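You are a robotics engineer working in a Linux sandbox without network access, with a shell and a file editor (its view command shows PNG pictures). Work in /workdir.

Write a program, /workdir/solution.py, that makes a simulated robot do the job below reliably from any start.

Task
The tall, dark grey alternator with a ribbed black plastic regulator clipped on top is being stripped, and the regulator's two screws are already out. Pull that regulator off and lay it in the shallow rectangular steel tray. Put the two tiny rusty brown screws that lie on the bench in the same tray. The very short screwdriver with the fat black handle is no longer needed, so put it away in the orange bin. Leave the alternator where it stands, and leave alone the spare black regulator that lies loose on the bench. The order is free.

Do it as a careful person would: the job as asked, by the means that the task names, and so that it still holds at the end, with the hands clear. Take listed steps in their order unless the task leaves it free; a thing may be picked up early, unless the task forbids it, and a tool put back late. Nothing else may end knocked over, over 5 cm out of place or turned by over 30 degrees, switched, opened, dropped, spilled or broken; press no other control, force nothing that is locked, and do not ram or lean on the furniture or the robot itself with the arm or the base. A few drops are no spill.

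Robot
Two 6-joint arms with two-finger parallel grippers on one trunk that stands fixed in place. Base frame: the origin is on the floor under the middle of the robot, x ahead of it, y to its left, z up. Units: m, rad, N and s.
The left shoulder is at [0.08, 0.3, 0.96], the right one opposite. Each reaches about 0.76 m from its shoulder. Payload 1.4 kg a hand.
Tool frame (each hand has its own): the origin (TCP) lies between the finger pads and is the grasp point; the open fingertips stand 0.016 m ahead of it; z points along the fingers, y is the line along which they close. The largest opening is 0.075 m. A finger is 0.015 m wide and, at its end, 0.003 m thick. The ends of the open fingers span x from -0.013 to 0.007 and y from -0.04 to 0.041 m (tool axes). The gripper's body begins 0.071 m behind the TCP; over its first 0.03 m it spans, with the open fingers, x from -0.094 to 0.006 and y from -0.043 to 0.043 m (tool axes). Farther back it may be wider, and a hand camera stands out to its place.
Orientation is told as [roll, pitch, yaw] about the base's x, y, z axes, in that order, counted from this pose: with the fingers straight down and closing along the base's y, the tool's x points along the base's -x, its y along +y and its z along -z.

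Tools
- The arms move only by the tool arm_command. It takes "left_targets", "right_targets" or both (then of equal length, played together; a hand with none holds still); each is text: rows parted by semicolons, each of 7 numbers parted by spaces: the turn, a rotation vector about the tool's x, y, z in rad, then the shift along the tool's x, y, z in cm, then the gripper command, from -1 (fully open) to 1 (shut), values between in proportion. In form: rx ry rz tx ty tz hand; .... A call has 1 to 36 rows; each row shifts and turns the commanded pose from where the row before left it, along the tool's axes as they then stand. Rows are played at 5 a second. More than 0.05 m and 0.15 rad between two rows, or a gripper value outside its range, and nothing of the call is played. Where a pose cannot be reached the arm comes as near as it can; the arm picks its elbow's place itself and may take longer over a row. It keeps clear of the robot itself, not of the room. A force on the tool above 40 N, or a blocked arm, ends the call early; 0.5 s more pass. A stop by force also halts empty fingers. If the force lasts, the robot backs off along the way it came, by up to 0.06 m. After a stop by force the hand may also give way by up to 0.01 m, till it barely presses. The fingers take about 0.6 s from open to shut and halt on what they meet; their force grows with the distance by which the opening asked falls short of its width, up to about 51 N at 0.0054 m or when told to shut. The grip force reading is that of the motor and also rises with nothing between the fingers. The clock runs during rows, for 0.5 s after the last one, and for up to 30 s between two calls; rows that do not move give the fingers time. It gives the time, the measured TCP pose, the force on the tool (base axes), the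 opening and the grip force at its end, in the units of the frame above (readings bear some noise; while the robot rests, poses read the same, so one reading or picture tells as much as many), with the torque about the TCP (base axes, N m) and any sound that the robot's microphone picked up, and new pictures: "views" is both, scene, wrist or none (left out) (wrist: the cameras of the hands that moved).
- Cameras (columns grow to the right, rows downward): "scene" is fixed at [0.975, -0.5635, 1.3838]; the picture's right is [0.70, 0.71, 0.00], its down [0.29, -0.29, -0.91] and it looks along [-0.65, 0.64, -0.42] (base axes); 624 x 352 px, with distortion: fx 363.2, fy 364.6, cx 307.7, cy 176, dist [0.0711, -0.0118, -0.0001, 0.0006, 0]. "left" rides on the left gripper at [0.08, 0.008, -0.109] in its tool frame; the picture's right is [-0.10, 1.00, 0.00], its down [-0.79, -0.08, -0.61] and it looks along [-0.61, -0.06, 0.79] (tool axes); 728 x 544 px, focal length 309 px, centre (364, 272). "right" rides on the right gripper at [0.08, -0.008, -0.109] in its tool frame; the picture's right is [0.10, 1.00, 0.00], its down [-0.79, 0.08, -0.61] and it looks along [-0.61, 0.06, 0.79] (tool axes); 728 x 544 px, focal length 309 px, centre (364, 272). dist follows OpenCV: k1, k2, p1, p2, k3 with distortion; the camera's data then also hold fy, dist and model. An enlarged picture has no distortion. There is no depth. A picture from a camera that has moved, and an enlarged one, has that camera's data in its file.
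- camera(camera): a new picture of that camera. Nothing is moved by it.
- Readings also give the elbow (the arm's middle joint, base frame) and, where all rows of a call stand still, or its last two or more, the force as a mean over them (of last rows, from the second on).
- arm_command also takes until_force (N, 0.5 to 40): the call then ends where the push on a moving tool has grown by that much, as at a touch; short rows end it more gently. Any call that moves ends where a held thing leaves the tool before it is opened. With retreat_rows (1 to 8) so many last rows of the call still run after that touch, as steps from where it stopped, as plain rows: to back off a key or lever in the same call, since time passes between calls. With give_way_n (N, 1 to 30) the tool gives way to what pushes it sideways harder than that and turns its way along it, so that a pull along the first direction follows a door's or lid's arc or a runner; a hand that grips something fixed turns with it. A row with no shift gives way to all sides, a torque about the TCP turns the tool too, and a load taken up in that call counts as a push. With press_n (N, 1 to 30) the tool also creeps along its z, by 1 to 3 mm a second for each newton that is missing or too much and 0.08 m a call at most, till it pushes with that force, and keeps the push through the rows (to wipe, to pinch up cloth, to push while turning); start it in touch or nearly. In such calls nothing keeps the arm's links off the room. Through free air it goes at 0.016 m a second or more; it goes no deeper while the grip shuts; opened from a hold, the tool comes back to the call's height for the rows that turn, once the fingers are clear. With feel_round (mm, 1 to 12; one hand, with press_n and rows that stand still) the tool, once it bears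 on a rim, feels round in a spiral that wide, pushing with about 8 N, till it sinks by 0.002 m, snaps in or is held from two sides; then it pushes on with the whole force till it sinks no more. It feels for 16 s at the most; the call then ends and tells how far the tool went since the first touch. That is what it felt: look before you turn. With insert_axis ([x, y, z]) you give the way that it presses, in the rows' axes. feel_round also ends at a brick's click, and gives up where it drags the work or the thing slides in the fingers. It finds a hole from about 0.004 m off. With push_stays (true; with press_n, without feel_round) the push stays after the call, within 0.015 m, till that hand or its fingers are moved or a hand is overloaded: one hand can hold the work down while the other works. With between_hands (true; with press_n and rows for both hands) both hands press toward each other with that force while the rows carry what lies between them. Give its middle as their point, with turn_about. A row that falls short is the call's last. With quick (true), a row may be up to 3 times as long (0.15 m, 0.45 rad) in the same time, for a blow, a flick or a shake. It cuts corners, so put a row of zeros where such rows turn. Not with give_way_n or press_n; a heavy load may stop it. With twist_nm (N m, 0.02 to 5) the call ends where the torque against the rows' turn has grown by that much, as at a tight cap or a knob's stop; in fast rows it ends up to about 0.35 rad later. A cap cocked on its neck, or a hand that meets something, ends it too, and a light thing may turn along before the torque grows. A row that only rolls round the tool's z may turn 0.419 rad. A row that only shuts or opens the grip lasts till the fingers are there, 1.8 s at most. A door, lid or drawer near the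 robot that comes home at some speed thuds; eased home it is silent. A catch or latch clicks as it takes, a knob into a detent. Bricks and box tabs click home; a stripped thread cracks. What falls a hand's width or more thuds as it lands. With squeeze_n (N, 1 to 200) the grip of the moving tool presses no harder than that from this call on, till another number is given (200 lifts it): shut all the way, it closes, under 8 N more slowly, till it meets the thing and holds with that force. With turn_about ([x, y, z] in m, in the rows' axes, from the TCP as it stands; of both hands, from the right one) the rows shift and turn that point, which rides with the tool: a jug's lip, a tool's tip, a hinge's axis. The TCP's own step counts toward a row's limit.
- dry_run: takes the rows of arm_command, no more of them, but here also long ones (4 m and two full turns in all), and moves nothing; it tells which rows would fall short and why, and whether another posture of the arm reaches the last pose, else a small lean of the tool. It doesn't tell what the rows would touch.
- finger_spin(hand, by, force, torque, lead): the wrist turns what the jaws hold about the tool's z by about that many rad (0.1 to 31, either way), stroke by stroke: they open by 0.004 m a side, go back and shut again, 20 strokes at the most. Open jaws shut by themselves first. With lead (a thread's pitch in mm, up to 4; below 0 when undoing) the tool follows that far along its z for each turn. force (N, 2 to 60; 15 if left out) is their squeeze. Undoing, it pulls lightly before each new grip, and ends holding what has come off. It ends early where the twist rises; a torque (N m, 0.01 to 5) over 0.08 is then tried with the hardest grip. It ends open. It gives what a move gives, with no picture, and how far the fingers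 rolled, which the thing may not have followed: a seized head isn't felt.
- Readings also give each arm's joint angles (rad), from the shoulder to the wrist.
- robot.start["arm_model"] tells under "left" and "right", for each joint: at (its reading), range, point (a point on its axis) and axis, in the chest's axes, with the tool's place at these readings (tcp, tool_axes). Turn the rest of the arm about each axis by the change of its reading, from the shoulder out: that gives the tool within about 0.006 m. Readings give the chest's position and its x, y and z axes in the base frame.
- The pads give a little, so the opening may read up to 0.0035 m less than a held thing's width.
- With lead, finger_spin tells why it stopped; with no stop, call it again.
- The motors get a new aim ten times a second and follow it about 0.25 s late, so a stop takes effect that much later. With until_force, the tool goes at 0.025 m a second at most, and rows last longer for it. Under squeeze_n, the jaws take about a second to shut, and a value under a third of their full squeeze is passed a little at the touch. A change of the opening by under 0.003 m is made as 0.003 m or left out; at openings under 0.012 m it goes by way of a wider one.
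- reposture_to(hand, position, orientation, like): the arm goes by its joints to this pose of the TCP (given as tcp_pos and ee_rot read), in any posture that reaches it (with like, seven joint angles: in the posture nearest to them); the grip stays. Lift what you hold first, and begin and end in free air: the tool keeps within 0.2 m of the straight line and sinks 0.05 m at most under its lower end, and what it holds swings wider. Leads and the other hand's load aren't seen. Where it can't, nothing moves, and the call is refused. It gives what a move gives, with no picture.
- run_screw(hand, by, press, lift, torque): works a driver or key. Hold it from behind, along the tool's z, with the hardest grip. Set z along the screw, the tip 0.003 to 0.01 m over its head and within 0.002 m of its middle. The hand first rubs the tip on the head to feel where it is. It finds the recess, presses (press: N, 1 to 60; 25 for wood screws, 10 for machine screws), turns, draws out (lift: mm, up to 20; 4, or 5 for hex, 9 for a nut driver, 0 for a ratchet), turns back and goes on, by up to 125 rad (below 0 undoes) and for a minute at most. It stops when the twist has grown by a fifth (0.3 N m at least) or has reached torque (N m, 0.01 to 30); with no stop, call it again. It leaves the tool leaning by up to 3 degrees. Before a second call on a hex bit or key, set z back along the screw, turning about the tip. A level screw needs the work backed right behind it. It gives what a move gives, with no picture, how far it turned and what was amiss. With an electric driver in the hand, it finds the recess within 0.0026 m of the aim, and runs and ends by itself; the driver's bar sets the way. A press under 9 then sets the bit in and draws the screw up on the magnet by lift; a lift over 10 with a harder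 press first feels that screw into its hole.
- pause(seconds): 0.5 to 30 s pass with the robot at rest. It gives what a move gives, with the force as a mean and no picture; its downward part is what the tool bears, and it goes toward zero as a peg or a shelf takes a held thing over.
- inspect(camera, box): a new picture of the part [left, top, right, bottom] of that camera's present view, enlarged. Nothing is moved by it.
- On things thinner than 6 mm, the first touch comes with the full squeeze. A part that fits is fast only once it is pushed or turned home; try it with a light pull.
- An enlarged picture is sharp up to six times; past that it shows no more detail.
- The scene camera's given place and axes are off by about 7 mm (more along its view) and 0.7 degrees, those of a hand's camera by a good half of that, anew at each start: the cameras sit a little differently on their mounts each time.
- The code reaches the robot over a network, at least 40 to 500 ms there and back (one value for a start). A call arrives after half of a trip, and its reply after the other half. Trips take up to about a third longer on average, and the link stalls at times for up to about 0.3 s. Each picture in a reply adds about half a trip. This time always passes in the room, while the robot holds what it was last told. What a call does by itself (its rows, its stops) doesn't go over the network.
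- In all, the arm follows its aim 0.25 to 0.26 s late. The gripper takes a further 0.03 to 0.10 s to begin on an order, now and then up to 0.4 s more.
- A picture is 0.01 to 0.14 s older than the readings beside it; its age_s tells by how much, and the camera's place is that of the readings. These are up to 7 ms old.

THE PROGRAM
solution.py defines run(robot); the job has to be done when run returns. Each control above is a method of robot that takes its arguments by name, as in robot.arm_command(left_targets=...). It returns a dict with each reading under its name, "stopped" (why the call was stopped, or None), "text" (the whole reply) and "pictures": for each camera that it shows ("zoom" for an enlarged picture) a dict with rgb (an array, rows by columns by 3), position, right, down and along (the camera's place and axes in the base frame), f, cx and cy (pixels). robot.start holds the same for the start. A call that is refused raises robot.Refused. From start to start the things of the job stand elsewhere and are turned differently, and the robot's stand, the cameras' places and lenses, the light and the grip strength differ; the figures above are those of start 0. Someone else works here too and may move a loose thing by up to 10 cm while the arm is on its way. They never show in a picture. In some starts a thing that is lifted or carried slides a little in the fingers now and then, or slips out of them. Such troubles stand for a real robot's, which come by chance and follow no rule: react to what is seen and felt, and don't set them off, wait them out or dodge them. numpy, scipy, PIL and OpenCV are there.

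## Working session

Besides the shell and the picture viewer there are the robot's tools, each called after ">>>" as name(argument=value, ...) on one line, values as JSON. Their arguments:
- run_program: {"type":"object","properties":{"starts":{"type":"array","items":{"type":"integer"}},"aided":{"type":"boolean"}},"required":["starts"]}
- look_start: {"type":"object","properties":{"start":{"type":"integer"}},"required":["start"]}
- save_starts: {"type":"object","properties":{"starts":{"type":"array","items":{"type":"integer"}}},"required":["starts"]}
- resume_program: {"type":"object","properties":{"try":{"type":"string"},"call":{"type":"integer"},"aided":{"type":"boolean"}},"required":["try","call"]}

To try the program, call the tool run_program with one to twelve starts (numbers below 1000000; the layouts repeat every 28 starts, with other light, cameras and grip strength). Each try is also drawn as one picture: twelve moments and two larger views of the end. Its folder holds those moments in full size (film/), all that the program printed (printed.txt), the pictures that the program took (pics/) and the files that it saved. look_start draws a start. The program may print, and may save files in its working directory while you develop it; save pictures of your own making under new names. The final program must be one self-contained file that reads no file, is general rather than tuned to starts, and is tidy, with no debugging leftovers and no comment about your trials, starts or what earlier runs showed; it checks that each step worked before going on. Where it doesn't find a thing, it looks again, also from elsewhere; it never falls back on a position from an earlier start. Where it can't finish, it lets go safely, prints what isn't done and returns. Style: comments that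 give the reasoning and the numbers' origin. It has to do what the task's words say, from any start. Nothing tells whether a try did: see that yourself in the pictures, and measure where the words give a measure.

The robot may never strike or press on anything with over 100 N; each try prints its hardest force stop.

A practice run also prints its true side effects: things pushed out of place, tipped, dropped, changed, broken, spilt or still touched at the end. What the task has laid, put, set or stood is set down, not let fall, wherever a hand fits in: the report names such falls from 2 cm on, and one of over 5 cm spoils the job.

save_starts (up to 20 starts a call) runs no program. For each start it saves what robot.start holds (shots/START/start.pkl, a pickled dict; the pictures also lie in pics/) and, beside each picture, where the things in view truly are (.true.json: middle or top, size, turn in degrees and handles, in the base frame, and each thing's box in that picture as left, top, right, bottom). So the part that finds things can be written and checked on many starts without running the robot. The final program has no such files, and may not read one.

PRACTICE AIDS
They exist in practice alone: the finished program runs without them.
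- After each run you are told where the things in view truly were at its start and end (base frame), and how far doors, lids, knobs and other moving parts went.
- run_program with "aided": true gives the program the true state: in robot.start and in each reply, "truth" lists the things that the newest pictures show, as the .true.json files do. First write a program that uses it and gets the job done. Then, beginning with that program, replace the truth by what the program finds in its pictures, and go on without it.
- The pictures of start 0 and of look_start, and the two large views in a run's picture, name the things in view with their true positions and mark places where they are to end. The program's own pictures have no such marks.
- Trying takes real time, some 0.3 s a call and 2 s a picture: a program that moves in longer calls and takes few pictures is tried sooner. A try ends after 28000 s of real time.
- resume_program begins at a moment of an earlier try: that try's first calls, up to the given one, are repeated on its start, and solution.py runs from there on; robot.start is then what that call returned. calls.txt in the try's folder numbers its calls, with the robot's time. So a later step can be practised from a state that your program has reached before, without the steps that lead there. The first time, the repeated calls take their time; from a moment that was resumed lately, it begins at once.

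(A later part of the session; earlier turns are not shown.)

```bash
cd /workdir && cat lg2.sh; grep -v -e creep -e 'find steel' -e 'find orange' runs/069_start145/log.txt | cut -c1-190 | sed -n '95,330p'
```

```text
#!/bin/sh
# medium log: lg2.sh RUN [n]
cat runs/$1*/log.txt | grep -v -e creep -e look -e zoom -e route -e step -e 'find orange' -e 'find steel' -e STATE -e TEXT | awk '/stance/{p=$0;if(/None/)n++;next} /grip|sideways|TROUBLE/{if(p)print p;p=""} {print}' | cut -c1-${3:-125} | head -${2:-50}
   look16 right
  stance right (array([ 486.6, -148.7,  991.1,   19.6,   15. ,    0. ]), 'room 45.6')
  route 5
   step right [ 486.6 -148.7  991.1   19.6   15.     0. ] [ 0.5 -0.9  3.3] 74.6 [-7.4 -2.4 -3.9]
   look17 right
  stance right (array([ 476.4, -132.3,  988.2,  -10.4,   20. ,    0. ]), 'room 48.4')
  route 5
   step right [ 476.4 -132.3  988.2  -10.4   20.     0. ] [ 1.2  0.  -4.5] 74.6 [9.6 4.5 4.3]
   look18 right
  find screw 3 2.10 [ 516 -137  885] [0 0 0] | 1.96 [ 518 -136  881] [0 0 0] | 0.46 [554   3 885] [0 0 0]
== screwdriver
STATE 98 advance screwdriver
  route 24
   step right [ 346.2 -297.2 1067.9   -1.1   18.4    0.6] [ 2.4  0.1 -0.5] 74.6 [-0.4  1.1  1.9]
  stance left (array([534.3, 273.5, 988.1, -36.5,  30. ,   0. ]), 'room 75.1')
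  route 22
   step left [534.3 273.5 988.1 -36.5  30.    0. ] [-5.2  4.1  1.9] 75.0 [-9.9 -0.2 -5.1]
   look19 left
  stance left (array([532.3, 246. , 992.5,  -6.5,  25. ,   0. ]), 'room 82.9')
  route 6
   step left [532.3 246.  992.5  -6.5  25.    0. ] [-1.6  1.7  3.7] 75.0 [-6.2  1.1 -3.4]
   look20 left
  stance left (array([528.1, 218.8, 988.1,  23.5,  30. ,   0. ]), 'room 51.1')
  route 6
   step left [528.1 218.8 988.1  23.5  30.    0. ] [ 1.   2.7 -3.6] 75.0 [ 5.3 -0.6  2.2]
   look21 left
  find screwdriver 3 0.77 [579 241 893] [0 0 0] | 0.76 [579 241 893] [0 0 0] | 0.14 [599 227 893] [110   0   0]
  find fallen screwdriver 3 0.53 [580 241 891] [-2  0  0] | 0.07 [540  99 904] [-26 -47   0] | -0.07 [659 163 885] [ 24 -20   0]
  stance left (array([584.8, 241. , 883.3,   0. ,  30. ,   0. ]), 'room 60.2')
  stance left (array([584.8, 241. , 883.3,   0. ,  30. ,   0. ]), 'room 60.2')
  route 10
   step left [564.8 241.  917.9   0.   30.    0. ] [-1.2 -1.3  7.9] 42.0 [-4.4 -0.2 -0.4]
   look22 left
  find screwdriver 1 0.83 [572 243 893] [-2  0  0] | 0.82 [572 242 893] [-2  0  0] | 0.82 [572 242 893] [-2  0  0]
   sideways -1.3
  grip 25.7 [ 0.4 -0.6  0. ]
   lift [ -3.5   0.  -12.8] 25.7 [ 0.3 -0.5 -2.7]
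STATE 113 picked screwdriver left
  stance left (array([471.9, -37.4, 892.1, -10. ,  44. ,   0. ]), 'room 13.2')
  route 820
   step left [567.1 206.2 917.4  -1.5  30.4   0.4] [ -3.8   2.6 -10.3] 25.7 [ 6.3 -0.7  0.5]
STOPPED stopped in row 4 (left hand): the held thing left the tool; the commanded pose is now the measured one 251.2
TEXT ['stopped in row 4 (left hand): the held thing left the tool; the commanded pose is now the measured one']
   step left [525.6 168.  922.1  -3.1  32.9   0.4] [ 1.5  3.2 -5.1] 0.0 [-0.7  0.  -0.3]
TROUBLE the screwdriver slipped out of the fingers
== screwdriver
STATE 117 advance screwdriver
  stance left (array([474.7, 160. , 992.5,  14.4,  25. ,   0. ]), 'room 38.9')
  route 11
   step left [474.7 160.  992.5  14.4  25.    0. ] [ 0.8 -1.2 -6.9] 20.1 [ 5.3 -1.9  1.1]
   look23 left
  stance left (array([483.5, 181.7, 996.2, -15.6,  20. ,   0. ]), 'room 55.7')
  route 6
   step left [483.5 181.7 996.2 -15.6  20.    0. ] [-1.6 -2.7  2.1] 74.6 [-8.9  1.5 -4.1]
   look24 left
  stance left (array([487.2, 204.8, 992.5, -45.6,  25. ,   0. ]), 'room 93.7')
  route 6
   step left [487.2 204.8 992.5 -45.6  25.    0. ] [ 1.8 -2.  -3.6] 74.6 [ 6.8 -2.   2.1]
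   look25 left
  find screwdriver 3 0.40 [552 159 893] [10  0  0] | 0.17 [572 174 893] [51  0  0] | 0.15 [539 172 893] [10  0  0]
  find fallen screwdriver 3 0.44 [554 158 891] [11 -5  0] | 0.10 [588 186 893] [36 22  0] | 0.09 [616 180 896] [136  -4   0]
  stance left (array([557.3, 157.7, 884.7,  10. ,  30. , -15. ]), 'room 12.6')
  stance left (array([557.3, 157.7, 884.7,  10. ,  30. , -15. ]), 'room 12.6')
  route 13
   step left [536.1 163.  918.1  10.   30.  -15. ] [0.4 0.7 6.7] 41.7 [-1.7  0.3  1.6]
   look26 left
  find screwdriver 1 0.30 [549 164 893] [25  0  0] | 0.23 [532 157 893] [0 0 0] | 0.15 [596 178 893] [-94   0   0]
   sideways -5.1
   step left [536.4 168.1 918.1  10.   30.  -15. ] [-0.9 -4.1  5.2] 41.7 [-2.6 -0.4  1.6]
  grip 27.5 [-3.2  0.4  0.1]
   lift [ -3.8   0.7 -15.2] 27.5 [-0.4  0.  -3.7]
STATE 133 picked screwdriver left
  stance left (array([471.7, -37.4, 892.7, -10. ,  44. ,   0. ]), 'room 13.4')
  route 692
STOPPED stopped in row 3 (left hand): the held thing left the tool; the commanded pose is now the measured one 300.4
TEXT ['stopped in row 3 (left hand): the held thing left the tool; the commanded pose is now the measured one']
   step left [525.  140.  922.4   6.8  30.9 -11.9] [ 0.1  0.2 -5.8] 0.0 [ 0.7 -0.7 -0.6]
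TROUBLE the screwdriver slipped out of the fingers
== screwdriver
STATE 136 advance screwdriver
  stance left (array([472.3, 132.3, 992.5,  10.9,  25. ,   0. ]), 'room 26.7')
  route 11
   step left [472.3 132.3 992.5  10.9  25.    0. ] [-1.3 -1.6  5.8] 20.1 [-5.8  3.  -2.8]
   look27 left
  stance left (array([482.4, 153.4, 996.2, -19.1,  20. ,   0. ]), 'room 43.3')
  route 6
   step left [482.4 153.4 996.2 -19.1  20.    0. ] [-2.2 -1.2  4.1] 75.0 [-6.6  1.9 -3.7]
   look28 left
  stance left (array([487.5, 176.3, 992.5, -49.1,  25. ,   0. ]), 'room 76.6')
  route 6
   step left [487.5 176.3 992.5 -49.1  25.    0. ] [-0.1 -1.9 -5. ] 75.0 [ 3.8 -0.7  1.2]
   look29 left
  find screwdriver 3 0.42 [510 137 893] [-168    0    0] | 0.42 [510 137 893] [-168    0    0] | 0.11 [626  74 893] [164   0   0]
  find fallen screwdriver 3 0.40 [512 137 892] [14 -3  0] | -0.09 [554  97 885] [160  18   0] | -0.16 [624 175 885] [-60  10   0]
  stance left (array([517.8, 136.3, 885.5,  12. ,  42. , -15. ]), 'room 11.3')
  stance left (array([468. , 131. , 883.3,  12. ,  30. ,   0. ]), 'room 13.1')
  stance left (array([517.8, 136.3, 885.5,  12. ,  42. , -15. ]), 'room 11.3')
  stance left (array([468. , 131. , 883.3,  12. ,  30. ,   0. ]), 'room 13.1')
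  route 13
   step left [448.4 126.8 917.9  12.   30.    0. ] [1.5 0.  4.3] 20.2 [-4.9  4.4 -1.6]
   look30 left
  find screwdriver 1 0.41 [506 132 893] [1 0 0] | 0.40 [506 132 893] [3 0 0] | 0.38 [507 125 893] [-18   0   0]
   sideways 4.1
   step left [449.  122.7 917.9  12.   30.    0. ] [-1.1  1.1  1.3] 20.2 [-3.9  2.4 -1.1]
  grip 0.0 [ 0.4 -1.4  1.5]
   step left [449.  122.7 917.9  12.   30.    0. ] [-0.9  2.3 -7.9] 20.1 [ 0.4  0.6 -2.3]
TROUBLE the fingers shut to 0.0 mm at the screwdriver
== screwdriver
STATE 160 advance screwdriver
  stance left (array([465. , 125. , 992.5,   9.7,  25. ,   0. ]), 'room 30.8')
  route 10
   step left [465.  125.  992.5   9.7  25.    0. ] [ 0.7 -0.5  4.4] 20.1 [ 2.6 -2.1  1.9]
   look31 left
  stance left (array([475.5, 145.8, 996.2, -20.3,  20. ,   0. ]), 'room 46.5')
  route 6
   step left [475.5 145.8 996.2 -20.3  20.    0. ] [-2.3 -1.3  3.4] 74.6 [-8.7  3.5 -5.1]
   look32 left
  stance left (array([481.1, 168.6, 992.5, -50.3,  25. ,   0. ]), 'room 77.6')
  route 6
   step left [481.1 168.6 992.5 -50.3  25.    0. ] [-1.  -2.3 -5. ] 74.6 [ 3.4 -1.2  1.7]
   look33 left
  find screwdriver 3 0.39 [512 134 893] [-164    0    0] | 0.22 [514 134 893] [-338    0    0] | -0.01 [614 175 893] [-45   0   0]
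  find fallen screwdriver 3 0.25 [520 134 885] [17  1  0] | -0.08 [535 139 889] [-172   41    0] | -0.13 [539 139 887] [-172   40    0]
  stance left (array([511.6, 133.4, 887.3,  16. ,  60. ,   0. ]), 'room 12.5')
  stance left (array([475.9, 123.1, 884.7,  16. ,  42. ,   0. ]), 'room 19.7')
  stance left (array([511.6, 133.4, 887.3,  16. ,  60. ,   0. ]), 'room 12.5')
  stance left (array([475.9, 123.1, 884.7,  16. ,  42. ,   0. ]), 'room 19.7')
  route 14
   step left [450.1 115.8 914.4  16.   42.    0. ] [ 2.5 -1.3  6. ] 19.6 [0.  1.5 1.1]
   look34 left
  find screwdriver 1 0.52 [512 130 893] [-169    0    0] | 0.24 [522  71 893] [-341    0    0] | 0.20 [485 126 893] [6 0 0]
   sideways 3.8
  grip 0.0 [-3.2  2.3  0.8]
   step left [451.1 112.1 914.4  16.   42.    0. ] [ 1.6 -0.3 -4.1] 20.1 [ 3.1 -1.6  0.4]
TROUBLE the fingers shut to 0.0 mm at the screwdriver
== screwdriver
STATE 177 advance screwdriver
  stance left (array([467.1, 122.2, 992.5,   9.4,  25. ,   0. ]), 'room 28.1')
  route 10
   step left [467.1 122.2 992.5   9.4  25.    0. ] [-3.1 -1.9  2.4] 20.1 [-8.9  3.7 -5. ]
   look35 left
  stance left (array([477.8, 143. , 996.2, -20.6,  20. ,   0. ]), 'room 43.7')
  route 6
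   step left [477.8 143.  996.2 -20.6  20.    0. ] [-1.6 -2.6  2. ] 75.0 [ 0.2 -0.9 -0.4]
   look36 left
  stance left (array([483.5, 165.7, 992.5, -50.6,  25. ,   0. ]), 'room 74.4')
  route 6
   step left [483.5 165.7 992.5 -50.6  25.    0. ] [-0.8 -2.7 -4.8] 75.0 [ 0.1 -0.5 -0.2]
   look37 left
  find screwdriver 3 0.40 [516 133 893] [-158    0    0] | 0.22 [517 133 893] [-334    0    0] | 0.03 [478 255 893] [-334    0    0]
  find fallen screwdriver 3 0.31 [512 133 901] [-162   17    0] | 0.02 [612 180 892] [-27 -29   0] | -0.09 [538 139 887] [-166   35    0]
  stance left (array([523.4, 130.5, 889.5,  22.5,  30. , -30. ]), 'room 9.0')
  stance left (array([480.9, 115.4, 883.6,  22.5,  30. , -15. ]), 'room 20.5')
  stance left (array([523.4, 130.5, 889.5,  22.5,  30. , -30. ]), 'room 9.0')
  stance left (array([480.9, 115.4, 883.6,  22.5,  30. , -15. ]), 'room 20.5')
  route 14
   step left [459.  116.1 917.1  22.5  30.  -15. ] [-0.9 -0.1 -2.4] 20.1 [ 5.  -2.   0.4]
   look38 left
  find screwdriver 1 0.34 [505 125 893] [-1  0  0] | 0.26 [491 116 893] [-136    0    0] | 0.22 [508 135 893] [-129    0    0]
   sideways -3.8
  grip 0.0 [ 2.7 -1.6  0.2]
   step left [458.2 119.8 917.1  22.5  30.  -15. ] [-2.1  0.7 -7.3] 20.1 [ 0.  -0.1 -2.5]
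TROUBLE the fingers shut to 0.0 mm at the screwdriver
== screwdriver
STATE 200 advance screwdriver
  stance left (array([469.9, 128.3, 992.5,  10.3,  25. ,   0. ]), 'room 27.3')
  route 10
   step left [469.9 128.3 992.5  10.3  25.    0. ] [-2.9  1.4  2.1] 20.1 [-8.9  4.8 -4.9]
   look39 left
  stance left (array([480.2, 149.2, 996.2, -19.7,  20. ,   0. ]), 'room 43.6')
  route 5
   step left [480.2 149.2 996.2 -19.7  20.    0. ] [-2.4 -1.9  3.3] 75.0 [-4.6  0.8 -2.8]
   look40 left
  stance left (array([485.6, 172. , 992.5, -49.7,  25. ,   0. ]), 'room 75.8')
  route 6
   step left [485.6 172.  992.5 -49.7  25.    0. ] [-1.  -2.7 -3.3] 75.0 [ 6.4 -2.1  3.3]
   look41 left
  find screwdriver 3 0.20 [518 134 893] [-333    0    0] | 0.20 [518 134 893] [-334    0    0] | 0.09 [617  83 893] [-215    0    0]
  find fallen screwdriver 3 0.30 [516 136 900] [ 21 -13   0] | -0.02 [618 175 890] [-46  -6   0] | -0.24 [537  99 896] [  0 -72   0]
  stance left (array([517. , 196.5, 992.5, -45.6,  25. ,   0. ]), 'room 68.3')
  route 6
   step left [517.  196.5 992.5 -45.6  25.    0. ] [-4.7 -1.4  2.6] 75.0 [-8.5  1.3 -4.3]
   look42 left
  stance left (array([504.7, 175.8, 992.5, -15.6,  25. ,   0. ]), 'room 40.9')
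  route 5
   step left [504.7 175.8 992.5 -15.6  25.    0. ] [-0.9  0.7 -4.6] 75.0 [ 0.8  0.5 -0.5]
   look43 left
  stance left (array([503.2, 159.7, 992.5,   4.4,  25. ,   0. ]), 'room 22.3')
  route 4
   step left [503.2 159.7 992.5   4.4  25.    0. ] [-0.3  0.9  3.7] 75.0 [-5.6  2.5 -2.5]
   look44 left
  find screwdriver 3 0.34 [519 133 893] [-332    0    0] | 0.33 [519 133 893] [-332    0    0] | 0.17 [660  68 893] [-168    0    0]
  find fallen screwdriver 3 0.30 [518 132 895] [-135   -4    0] | 0.16 [534 108 906] [128  24   0] | 0.11 [655 150 896] [148   2   0]
  stance left (array([489. , 168.7, 992.5, -50. ,  25. ,   0. ]), 'room 71.4')
  route 7
   step left [489.  168.7 992.5 -50.   25.    0. ] [-2.5 -1.6 -2.5] 75.0 [ 2.7 -0.9  0.6]
   look45 left
  stance left (array([475.2, 148.9, 992.5, -20. ,  25. ,   0. ]), 'room 50.9')
  route 5
   step left [475.2 148.9 992.5 -20.   25.    0. ] [ 0.3  0.  -4.4] 75.0 [ 3.6 -0.2  0.9]
   look46 left
  stance left (array([473.1, 125. , 992.5,  10. ,  25. ,   0. ]), 'room 23.5')
  route 6
   step left [473.1 125.  992.5  10.   25.    0. ] [-1.2  1.   3.5] 75.0 [-5.7  3.9 -3.9]
   look47 left
  find screwdriver 6 0.33 [519 132 893] [-330    0    0] | 0.32 [519 131 893] [-330    0    0] | 0.17 [471 256 893] [-141    0    0]
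  find fallen screwdriver 6 0.32 [518 132 894] [-132   -6    0] | 0.23 [533 101 901] [-36 -28   0] | 0.16 [538  98 898] [-31 -32   0]
  route 24
   step left [ 353.2  305.1 1074.1    1.3   25.4   -0.9] [ 0.5 -2.1 -2.7] 75.0 [ 5.  -1.7  5.3]
  find screwdriver 14 0.54 [516 134 893] [-335    0    0] | 0.54 [516 134 893] [-335    0    0] | 0.06 [580 407 893] [-226    0    0]
  stance left (array([486. , 169.4, 992.5, -50. ,  25. ,   0. ]), 'room 74.1')
  route 23
   step left [486.  169.4 992.5 -50.   25.    0. ] [-2.4  2.7  1.1] 75.0 [-11.    3.5  -4.4]
   look48 left
  stance left (array([480.5, 146.7, 996.2, -20. ,  20. ,   0. ]), 'room 42.4')
  route 6
   step left [480.5 146.7 996.2 -20.   20.    0. ] [-1.4  0.6  4.1] 75.0 [0.7 1.5 0.4]
   look49 left
  stance left (array([470.1, 125.7, 992.5,  10. ,  25. ,   0. ]), 'room 26.4')
  route 6
   step left [470.1 125.7 992.5  10.   25.    0. ] [-0.  -0.6 -3.9] 75.0 [-2.7  1.8 -2.1]
   look50 left
  find screwdriver 3 0.22 [519 135 893] [-335    0    0] | 0.19 [521 133 893] [-137    0    0] | 0.07 [473 257 893] [-323    0    0]
  find fallen screwdriver 3 0.31 [515 134 899] [-163   15    0] | -0.04 [534 137 890] [-170   36    0] | -0.04 [536 138 889] [-170   36    0]
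  stance left (array([470.5, 125.7, 992.5,  10. ,  25. ,   0. ]), 'room 26.0')
  route 2
   step left [470.5 125.7 992.5  10.   25.    0. ] [-0.5 -0.6 -3.6] 75.0 [ 1.2  0.6 -0.4]
   look51 left
  stance left (array([480.9, 146.6, 996.2, -20. ,  20. ,   0. ]), 'room 42.1')
  route 6
   step left [480.9 146.6 996.2 -20.   20.    0. ] [-3.  -2.2  4.1] 75.0 [-8.5  1.7 -5.4]
   look52 left
  stance left (array([486.4, 169.4, 992.5, -50. ,  25. ,   0. ]), 'room 73.8')
  route 6
   step left [486.4 169.4 992.5 -50.   25.    0. ] [-0.9 -2.2 -2.8] 75.0 [-3.7  1.1 -2.4]
   look53 left
```

View /workdir/runs/069_start145/film.png

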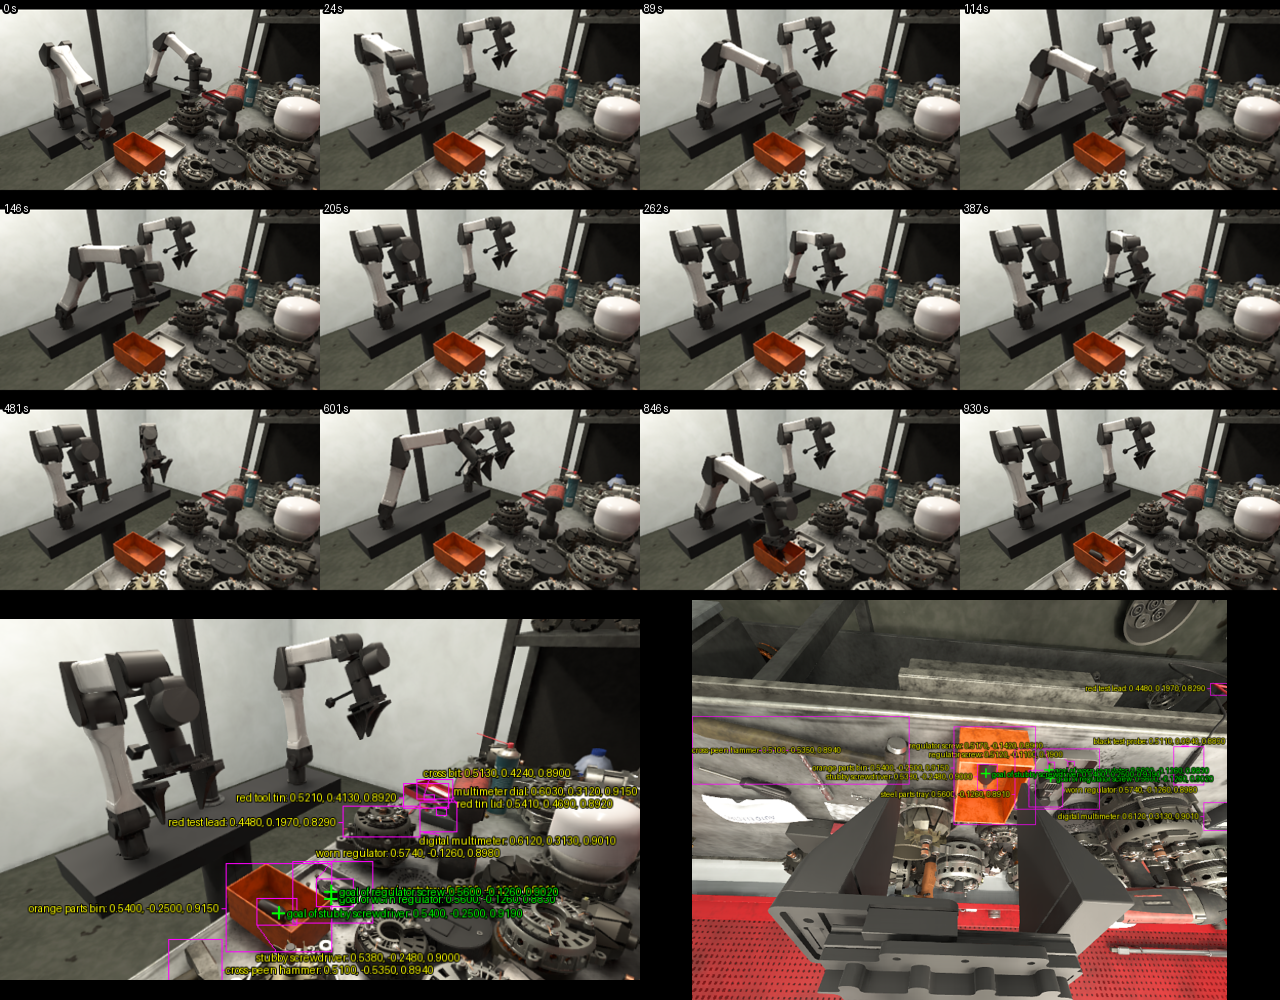

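```bash
cd /workdir && cat t64.py; python t64.py 069_start145 515,135,890 22 23 25 26 27 28 29 30 33 37 38 41; grep -v -e creep -e 'find steel' -e 'find orange' -e route -e 'step' -e 'stance' runs/069_start145/log.txt | cut -c1-170 | sed -n '150,260p' | grep -v look
```

```text
exec(open('load.py').read())
run=sys.argv[1];p=np.array([float(x) for x in sys.argv[2].split(',')]);ims=[]
for n in sys.argv[3:]:
    v=unpack(pickle.load(open(f'runs/{run}/look{n}.pkl','rb')))
    u=v.pixels(p).round().astype(int);R=110
    im=np.pad(v.rgb,((400,400),(400,400),(0,0)))[u[1]+400-R:u[1]+400+R,u[0]+400-R:u[0]+400+R]
    im=(255*(im/255)**.7).astype(np.uint8)
    ims.append(cv2.resize(im[::-1,::-1,::-1],(440,440),interpolation=cv2.INTER_CUBIC))
mont(ims,3,'v/a.png')
  find screw 3 2.12 [ 512 -104  885] [0 0 0] | 1.93 [ 514 -103  881] [0 0 0] | 0.33 [572   1 885] [0 0 0]
== screw
STATE 271 advance screw
  find screw 3 2.09 [ 517 -137  885] [0 0 0] | 1.90 [ 519 -136  881] [0 0 0] | 0.40 [629 -70 881] [0 0 0]
== regulator
STATE 277 advance regulator
  find regulator on the alternator 3 0.35 [ 534   37 1018] [12  0  0] | 0.35 [ 534   37 1018] [12  0  0] | 0.12 [ 644  128 1018] [28  0  0]
   zoom65 right
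  find regulator on the alternator 1 0.44 [ 539   37 1016] [13  0  0] | 0.11 [ 589   -2 1017] [159   0   0] | 0.11 [ 554   28 1018] [-8  0  0]
   sideways 1.3
  grip 40.6 [-0.1  1.1 -0.2]
   lift [-1.  -1.6 -2.7] 40.6 [-9.  -8.  -7.1]
STATE 291 picked regulator right
== regulator
STATE 303 advance regulator
  find regulator 3 0.60 [ 556 -122  892] [0 0 0] | 0.60 [ 556 -122  893] [-1  0  0] | 0.11 [ 599 -121  891] [-178    0    0]
== screw
STATE 309 advance screw
  find screw 3 2.10 [ 512 -104  885] [0 0 0] | 1.92 [ 514 -103  881] [0 0 0] | 0.45 [552   6 885] [0 0 0]
== screw
STATE 315 advance screw
  find screw 3 2.09 [ 516 -137  885] [0 0 0] | 1.90 [ 519 -136  881] [0 0 0] | 0.34 [558   5 881] [0 0 0]
== screwdriver
STATE 321 advance screwdriver
  find screwdriver 3 0.26 [519 133 893] [-332    0    0] | 0.25 [519 133 893] [-332    0    0] | 0.09 [582  93 893] [-173    0    0]
  find fallen screwdriver 3 0.35 [512 133 898] [-159   13    0] | -0.15 [620 173 885] [-67  -9   0] | -0.15 [497 127 891] [  6 -62   0]
  find screwdriver 3 0.28 [519 132 893] [-330    0    0] | 0.28 [520 131 893] [-138    0    0] | 0.17 [659  69 893] [10  0  0]
  find fallen screwdriver 3 0.29 [658  81 898] [157  28   0] | 0.25 [522 128 888] [36  6  0] | 0.13 [534 144 894] [-40 -48   0]
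  find screwdriver 6 0.37 [518 134 893] [20  0  0] | 0.36 [517 134 893] [20  0  0] | 0.00 [614 173 893] [-46   0   0]
  find fallen screwdriver 6 0.30 [521 131 892] [-136   -3    0] | 0.28 [526 104 910] [170  54   0] | 0.10 [537 141 892] [-28 -48   0]
  find screwdriver 1 0.35 [511 126 893] [19  0  0] | 0.34 [515 128 893] [22  0  0] | 0.24 [547  82 893] [-145    0    0]
   sideways 6.0
  grip 28.6 [-0.8 -0.6  0.8]
   lift [-0.9 -3.2 -3.6] 28.6 [ 6.7 -2.2 -0.3]
STATE 353 picked screwdriver left
== screwdriver
STATE 376 advance screwdriver
  find screwdriver 3 0.78 [466 -41 893] [4 0 0] | 0.78 [466 -41 893] [4 0 0] | 0.16 [ 467 -155  893] [87  0  0]
  find fallen screwdriver 3 0.53 [467 -40 891] [4 1 0] | 0.20 [ 469 -155  892] [ 78 -20   0] | 0.12 [ 466 -155  897] [ 80 -12   0]
  find screwdriver 1 0.61 [464 -44 893] [-3  0  0] | 0.61 [464 -44 893] [-3  0  0] | 0.17 [509 -20 893] [-145    0    0]
   sideways 2.6
  grip 29.8 [-1.8 -0.7  1.2]
   lift [-0.1 -0.6 -7.4] 29.8 [-2.8 -0.9 -3. ]
STATE 395 picked screwdriver right
== screwdriver
STATE 407 advance screwdriver
  find screwdriver 3 1.16 [ 521 -246  893] [4 0 0] | 1.16 [ 521 -246  893] [5 0 0] | 0.20 [ 455 -245  893] [90  0  0]
  find fallen screwdriver 3 0.78 [ 522 -245  895] [ 4 -6  0] | 0.76 [ 521 -246  894] [4 3 0] | 0.23 [ 541 -148  924] [178 -10   0]
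== regulator
STATE 414 advance regulator
  find regulator 3 0.59 [ 556 -122  893] [0 0 0] | 0.59 [ 556 -122  893] [0 0 0] | 0.10 [ 596 -121  894] [-177    0    0]
== screw
STATE 420 advance screw
  find screw 3 2.10 [ 512 -104  885] [0 0 0] | 1.92 [ 514 -103  881] [0 0 0] | 0.36 [574   3 881] [0 0 0]
== screw
STATE 426 advance screw
  find screw 3 2.07 [ 517 -138  885] [0 0 0] | 1.88 [ 519 -137  881] [0 0 0] | 0.34 [628 -70 885] [0 0 0]
== screwdriver
STATE 432 advance screwdriver
  find screwdriver 3 1.16 [ 522 -246  893] [5 0 0] | 1.15 [ 522 -246  893] [5 0 0] | 0.19 [ 456 -248  893] [91  0  0]Traceback (most recent call last):
  File "/workdir/t64.py", line 8, in <module>
    ims.append(cv2.resize(im[::-1,::-1,::-1],(440,440),interpolation=cv2.INTER_CUBIC))
               ~~~~~~~~~~^^^^^^^^^^^^^^^^^^^^^^^^^^^^^^^^^^^^^^^^^^^^^^^^^^^^^^^^^^^^
cv2.error: OpenCV(4.12.0) /io/opencv/modules/imgproc/src/resize.cpp:4208: error: (-215:Assertion failed) !ssize.empty() in function 'resize'
```

View /workdir/v/a.png

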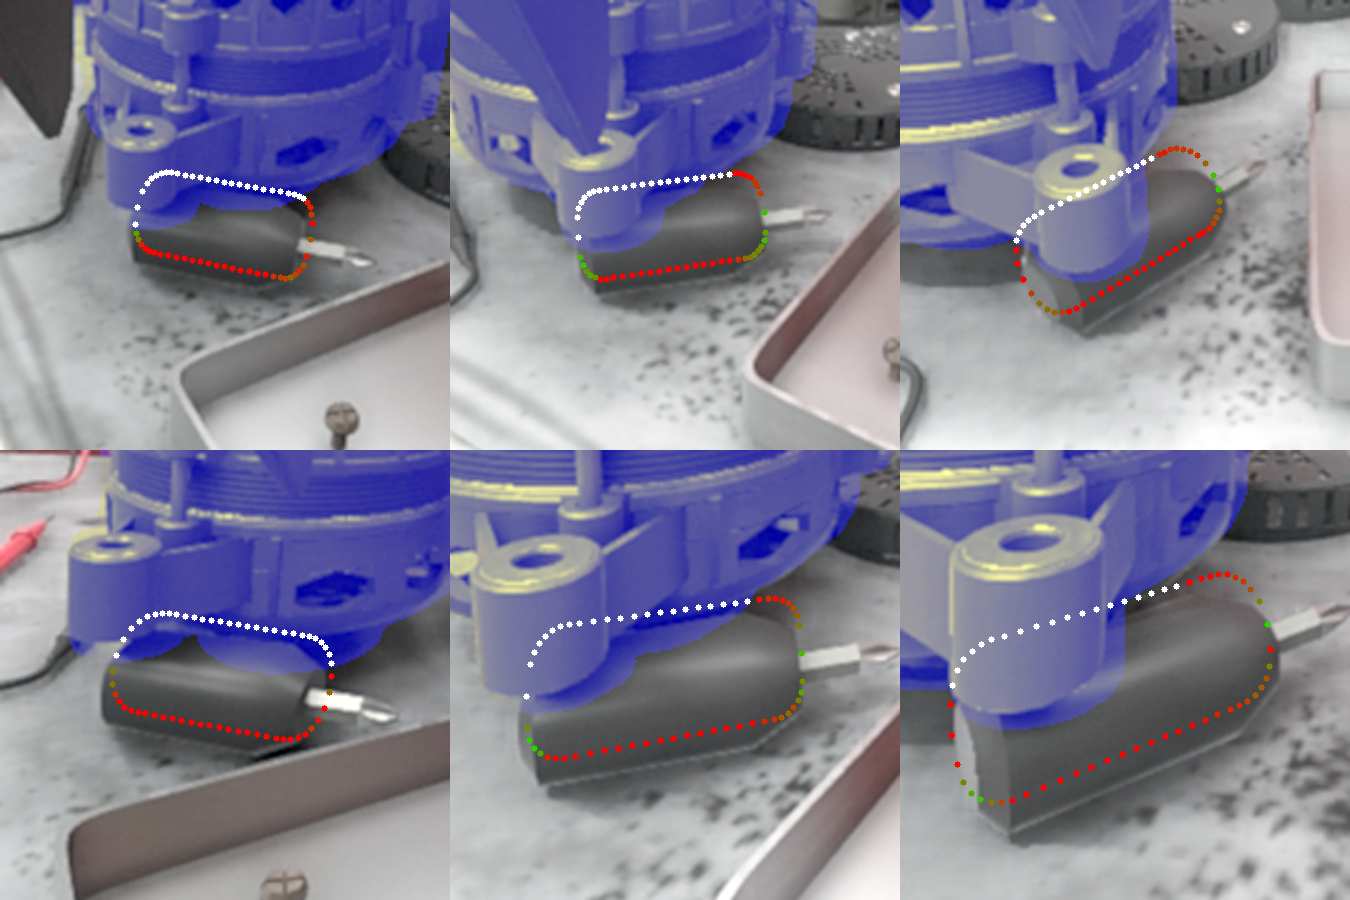

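```bash
cd /workdir && python t64.py 069_start145 0.515,0.135,0.890 23 25 26 27 28 29 30 33 41
```

```text
(no output)
```

View /workdir/v/a.png

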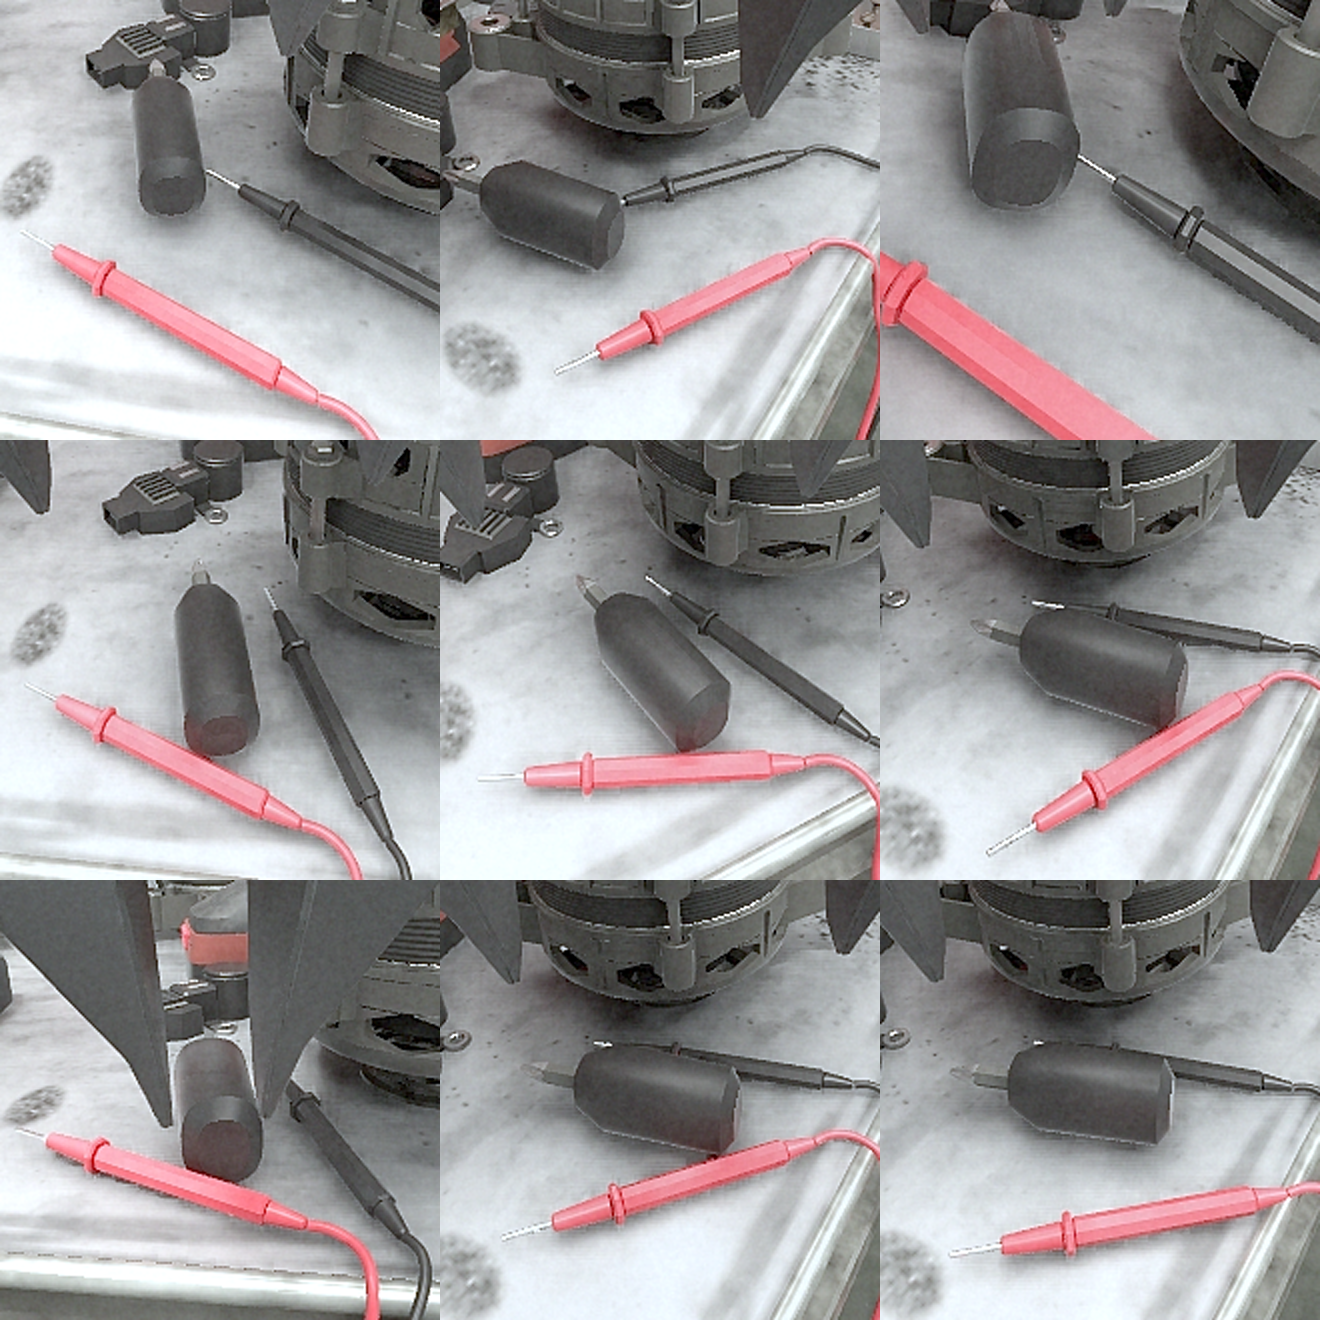

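```bash
cd /workdir && grep -n -B12 -A12 'STOPPED' runs/069_start141/log.txt | cut -c1-170 | head -90; echo; grep -e TROUBLE -e '==' -e 'grip' -e picked runs/069_start142/log.txt | cut -c1-120 | tr '\n' ';'; echo; grep -e TROUBLE -e '==' -e 'grip' -e picked runs/069_start143/log.txt | cut -c1-120 | tr '\n' ';'; echo; grep -e TROUBLE -e '==' -e 'grip' -e picked runs/069_start140/log.txt | cut -c1-120 | tr '\n' ';'
```

```text
29-   step right [ 427.1 -170.7  896.4    8.6   63.     0. ] [ 1.6 -0.3  3.9] 24.4 [0.8 0.5 2.8]
30-   look04 right
31-   creep [ 33.6   5.6 -22. ] [-1.3 -0.3 -4. ] [0.8 0.5 2.8]
32-   creep [ 33.4   5.9 -11.9] [4.2 1.  2.6] [-2.3 -0.5  1.4]
33-   creep [29.3  4.1 -9.1] [4.5 0.6 2.8] [-4.4 -0.7  0.6]
34-   creep [25.9  2.4 -7.4] [5.3 0.7 2.3] [-3.  -0.1  0.1]
35-   creep [21.7  1.3 -5.3] [4.7 0.2 2.5] [-5.8 -1.1  1.7]
36-   creep [17.2  1.3 -4.6] [4.5 0.6 1.5] [-5.1 -1.1 -1.1]
37-   creep [12.6  0.5 -3.1] [4.4 0.5 1.1] [-3.4 -1.   1.4]
38-   creep [10.5 -0.2 -2.8] [ 6.9  0.1 -0.3] [-10.1  -2.6   5.1]
39-   creep [ 7.2 -1.  -2.5] [ 5.7 -0.9 -1.8] [-15.1  -3.2   8.8]
40-   creep [ 2.3 -1.7 -2.6] [ 4.1 -2.4 -4.2] [-5.7 -0.5  3. ]
41:STOPPED stopped in row 1 (right hand): the force on the tool passed its limit at 40 N (the readings are from after the stop); the commanded pose is now the measured on
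42-TEXT ['stopped in row 1 (right hand): the force on the tool passed its limit at 40 N (the readings are from after the stop); the commanded pose is now the measured one
43-   creep [-0.2 -1.8 -3. ] [0. 0. 0.] [-0.2  1.3  1.2]
44-   creep [-1.4 -1.5 -3.8] [-1.4 -1.1 -3.4] [-0.5  0.5  2.4]
45-   creep [-1.4 -1.  -2.9] [-2.4 -2.1 -5.5] [-0.9  0.7  3.6]
46-   creep [-1.2 -0.9 -3. ] [-3.4 -2.9 -8.1] [-0.2  1.1  3.4]
47-   creep [-1.  -0.6 -2.9] [-4.4 -3.4 -9.1] [2.1 2.1 3. ]
48-  grip 8.6 [0.3 0.4 4.2]
49-   lift [-1.6 -2.  -6.5] 8.6 [ 0.7  0.1 -2.5]
50-STATE 44 picked screw right
51-  stance right (array([ 531.5, -141.7,  883.4,    0. ,   51.4,    0. ]), 'room 12.5')
52-  route 44
53-   step right [ 472.6 -164.5  890.     7.8   61.1   -0.1] [-0.9  1.   1.3] 8.6 [-4.5 -2.   0.6]
--
164-  stance left (array([583.5, 239.5, 880.3,   0. ,  30. ,   0. ]), 'room 60.2')
165-  route 10
166-   step left [563.5 239.5 914.9  -0.   30.    0. ] [ 2.  -1.4  7.3] 42.0 [-3.6 -0.9  0.9]
167-   look21 left
168-  find steel tray 1 0.11 [633  52 895] [-52   0   0] | 0.05 [683  47 895] [21  0  0]
169-  find orange bin 1 
170-  find screwdriver 1 0.89 [575 240 890] [0 0 0] | 0.87 [575 240 890] [-1  0  0] | 0.87 [575 240 890] [-1  0  0]
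171-   sideways -0.5
172-   creep [  4.5   1.5 -11.6] [ 0.5  0.5 -4.2] [-10.1   1.8  -1.7]
173-   creep [ 3.4  0.4 -6. ] [ 1.9  0.3 -3.3] [-5.9  0.1 -1.2]
174-   creep [ 0.8  0.2 -0.8] [ 2.1  0.4 -3.8] [-8.   1.2 -0.2]
175-  grip 25.8 [-2.9  0.2 -0.4]
176:STOPPED stopped in row 4 (left hand): the held thing left the tool; the commanded pose is now the measured one 244.1
177-TEXT ['stopped in row 4 (left hand): the held thing left the tool; the commanded pose is now the measured one']
178-   lift [ 1.4 -0.4 -2.8] 0.0 [ 0.8 -0.6 -0.4]
179-TROUBLE the screwdriver slipped out of the fingers
180-== screwdriver
181-STATE 114 advance screwdriver
182-  stance left (array([533.8, 272.4, 985.1, -36.7,  30. ,   0. ]), 'room 117.4')
183-  route 12
184-   step left [533.8 272.4 985.1 -36.7  30.    0. ] [ -0.1  -0.4 -10.5] 20.0 [-0.6 -1.1 -3.3]
185-   look22 left
186-  stance left (array([531.8, 244.9, 989.5,  -6.7,  25. ,   0. ]), 'room 87.0')
187-  route 6
188-   step left [531.8 244.9 989.5  -6.7  25.    0. ] [-0.3  3.3  3.2] 75.0 [-11.1   0.9  -6. ]
--
202-  find orange bin 1 
203-  find screwdriver 1 0.86 [574 240 890] [5 0 0] | 0.85 [575 240 890] [5 0 0] | 0.85 [575 240 890] [5 0 0]
204-   sideways -0.8
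205-   creep [ 7.9  0.9 -9.9] [ 3.8 -0.2 -2.6] [-2.7  0.9 -0.7]
206-   creep [ 3.1  0.4 -4.9] [ 3.3 -0.2 -3.2] [-4.4 -0.2  0. ]
207-   creep [ 0.2  0.1 -0.1] [ 3.  -0.2 -2.9] [-6.1  0.3 -0.6]
208-  grip 25.8 [-4.2 -0.1 -0.6]
209-   lift [ -4.2   0.5 -13. ] 25.8 [-3.2  0.8 -4.4]
210-STATE 129 picked screwdriver left
211-  stance left (array([475. , -45.2, 888.9, -10. ,  44. ,   0. ]), 'room 12.0')
212-  route 696
213-   step left [565.9 212.7 909.6   1.3  29.7   0.4] [-1.1  2.5 -9.2] 22.0 [-1.8  0.4 -1. ]
214:STOPPED stopped in row 3 (left hand): the held thing left the tool; the commanded pose is now the measured one 293.5
215-TEXT ['stopped in row 3 (left hand): the held thing left the tool; the commanded pose is now the measured one']
216-   step left [540.2 170.  918.3  -0.7  32.2   0.4] [ 13.1  25.1 -10.4] 0.0 [-0.4 -0.2 -0.4]
217-TROUBLE the screwdriver slipped out of the fingers
218-== screwdriver
219-STATE 133 advance screwdriver
220-  stance left (array([512.7, 226.2, 989.5, -42.2,  25. ,   0. ]), 'room 91.4')
221-  route 12
222-   step left [512.7 226.2 989.5 -42.2  25.    0. ] [-1.3 -2.   2.7] 20.0 [-10.1   0.   -4.9]
223-   look26 left
224-  stance left (array([510.4, 203. , 993.2, -12.2,  20. ,   0. ]), 'room 56.6')
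225-  route 5
226-   step left [510.4 203.  993.2 -12.2  20.    0. ] [-1.5  1.5  2.2] 75.0 [-9.2  2.4 -4.8]

== screw;  grip 0.0 [-2.  -2.2  0.9];TROUBLE the fingers shut to 0.0 mm at the screw;== screw;  grip 0.0 [-5.3 -2.4  0.8];TROUBLE the fingers shut to 0.0 mm at the screw;== screw;  grip 0.0 [-1.6 -1.1  2. ];TROUBLE the fingers shut to 0.0 mm at the screw;== screw;== screw;== screw;  grip 0.0 [-2.4 -0.3  2.5];TROUBLE the fingers shut to 0.0 mm at the screw;== screw;  grip 8.8 [-0.7  0.2  2. ];STATE 191 picked screw right;== screw;== screwdriver;  grip 25.9 [-1.4  0.9  0. ];STATE 234 picked screwdriver left;== screwdriver;  grip 25.9 [0.5 0.9 3.6];STATE 273 picked screwdriver right;== screwdriver;== screw;  grip 0.7 [-1.3 -0.7  2.5];TROUBLE the fingers shut to 0.7 mm at the screw;== screw;  grip 11.2 [-1.9 -1.7  0.3];STATE 338 picked screw right;== screw;== screw;== regulator;  grip 40.9 [4.4 5.1 3.4];STATE 383 picked regulator right;== regulator;== screw;== screw;== screwdriver;== regulator;
== screw;  grip 1.4 [-2.1 -0.9  2.1];TROUBLE the fingers shut to 1.4 mm at the screw;== screw;  grip 11.3 [2.5 1.1 5.8];STATE 79 picked screw right;== screw;== screw;  grip 8.6 [-2.7 -1.9  0.1];STATE 117 picked screw right;== screw;== screwdriver;  grip 25.8 [ 6.6 -0.4  2.7];STATE 160 picked screwdriver left;== screwdriver;  grip 26.2 [0.6 1.2 0.3];STATE 202 picked screwdriver right;== screwdriver;== screw;== screw;== regulator;  grip 40.8 [0.3 1.1 0.5];STATE 252 picked regulator right;== regulator;== screw;== screw;== screwdriver;== regulator;
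== screw;  grip 8.6 [ 1.4 -0.1  3.2];STATE 53 picked screw right;== screw;== screw;  grip 9.0 [-2.1 -0.3  4.2];STATE 91 picked screw right;== screw;== screwdriver;  grip 26.1 [-6.8  0.1  0.4];STATE 124 picked screwdriver left;== screwdriver;  grip 25.7 [2.4 1.2 4.4];STATE 170 picked screwdriver right;== screwdriver;== screw;== screw;== regulator;  grip 41.0 [-1.7 -1.7  0.1];STATE 225 picked regulator right;== regulator;== screw;== screw;== screwdriver;== regulator;
```

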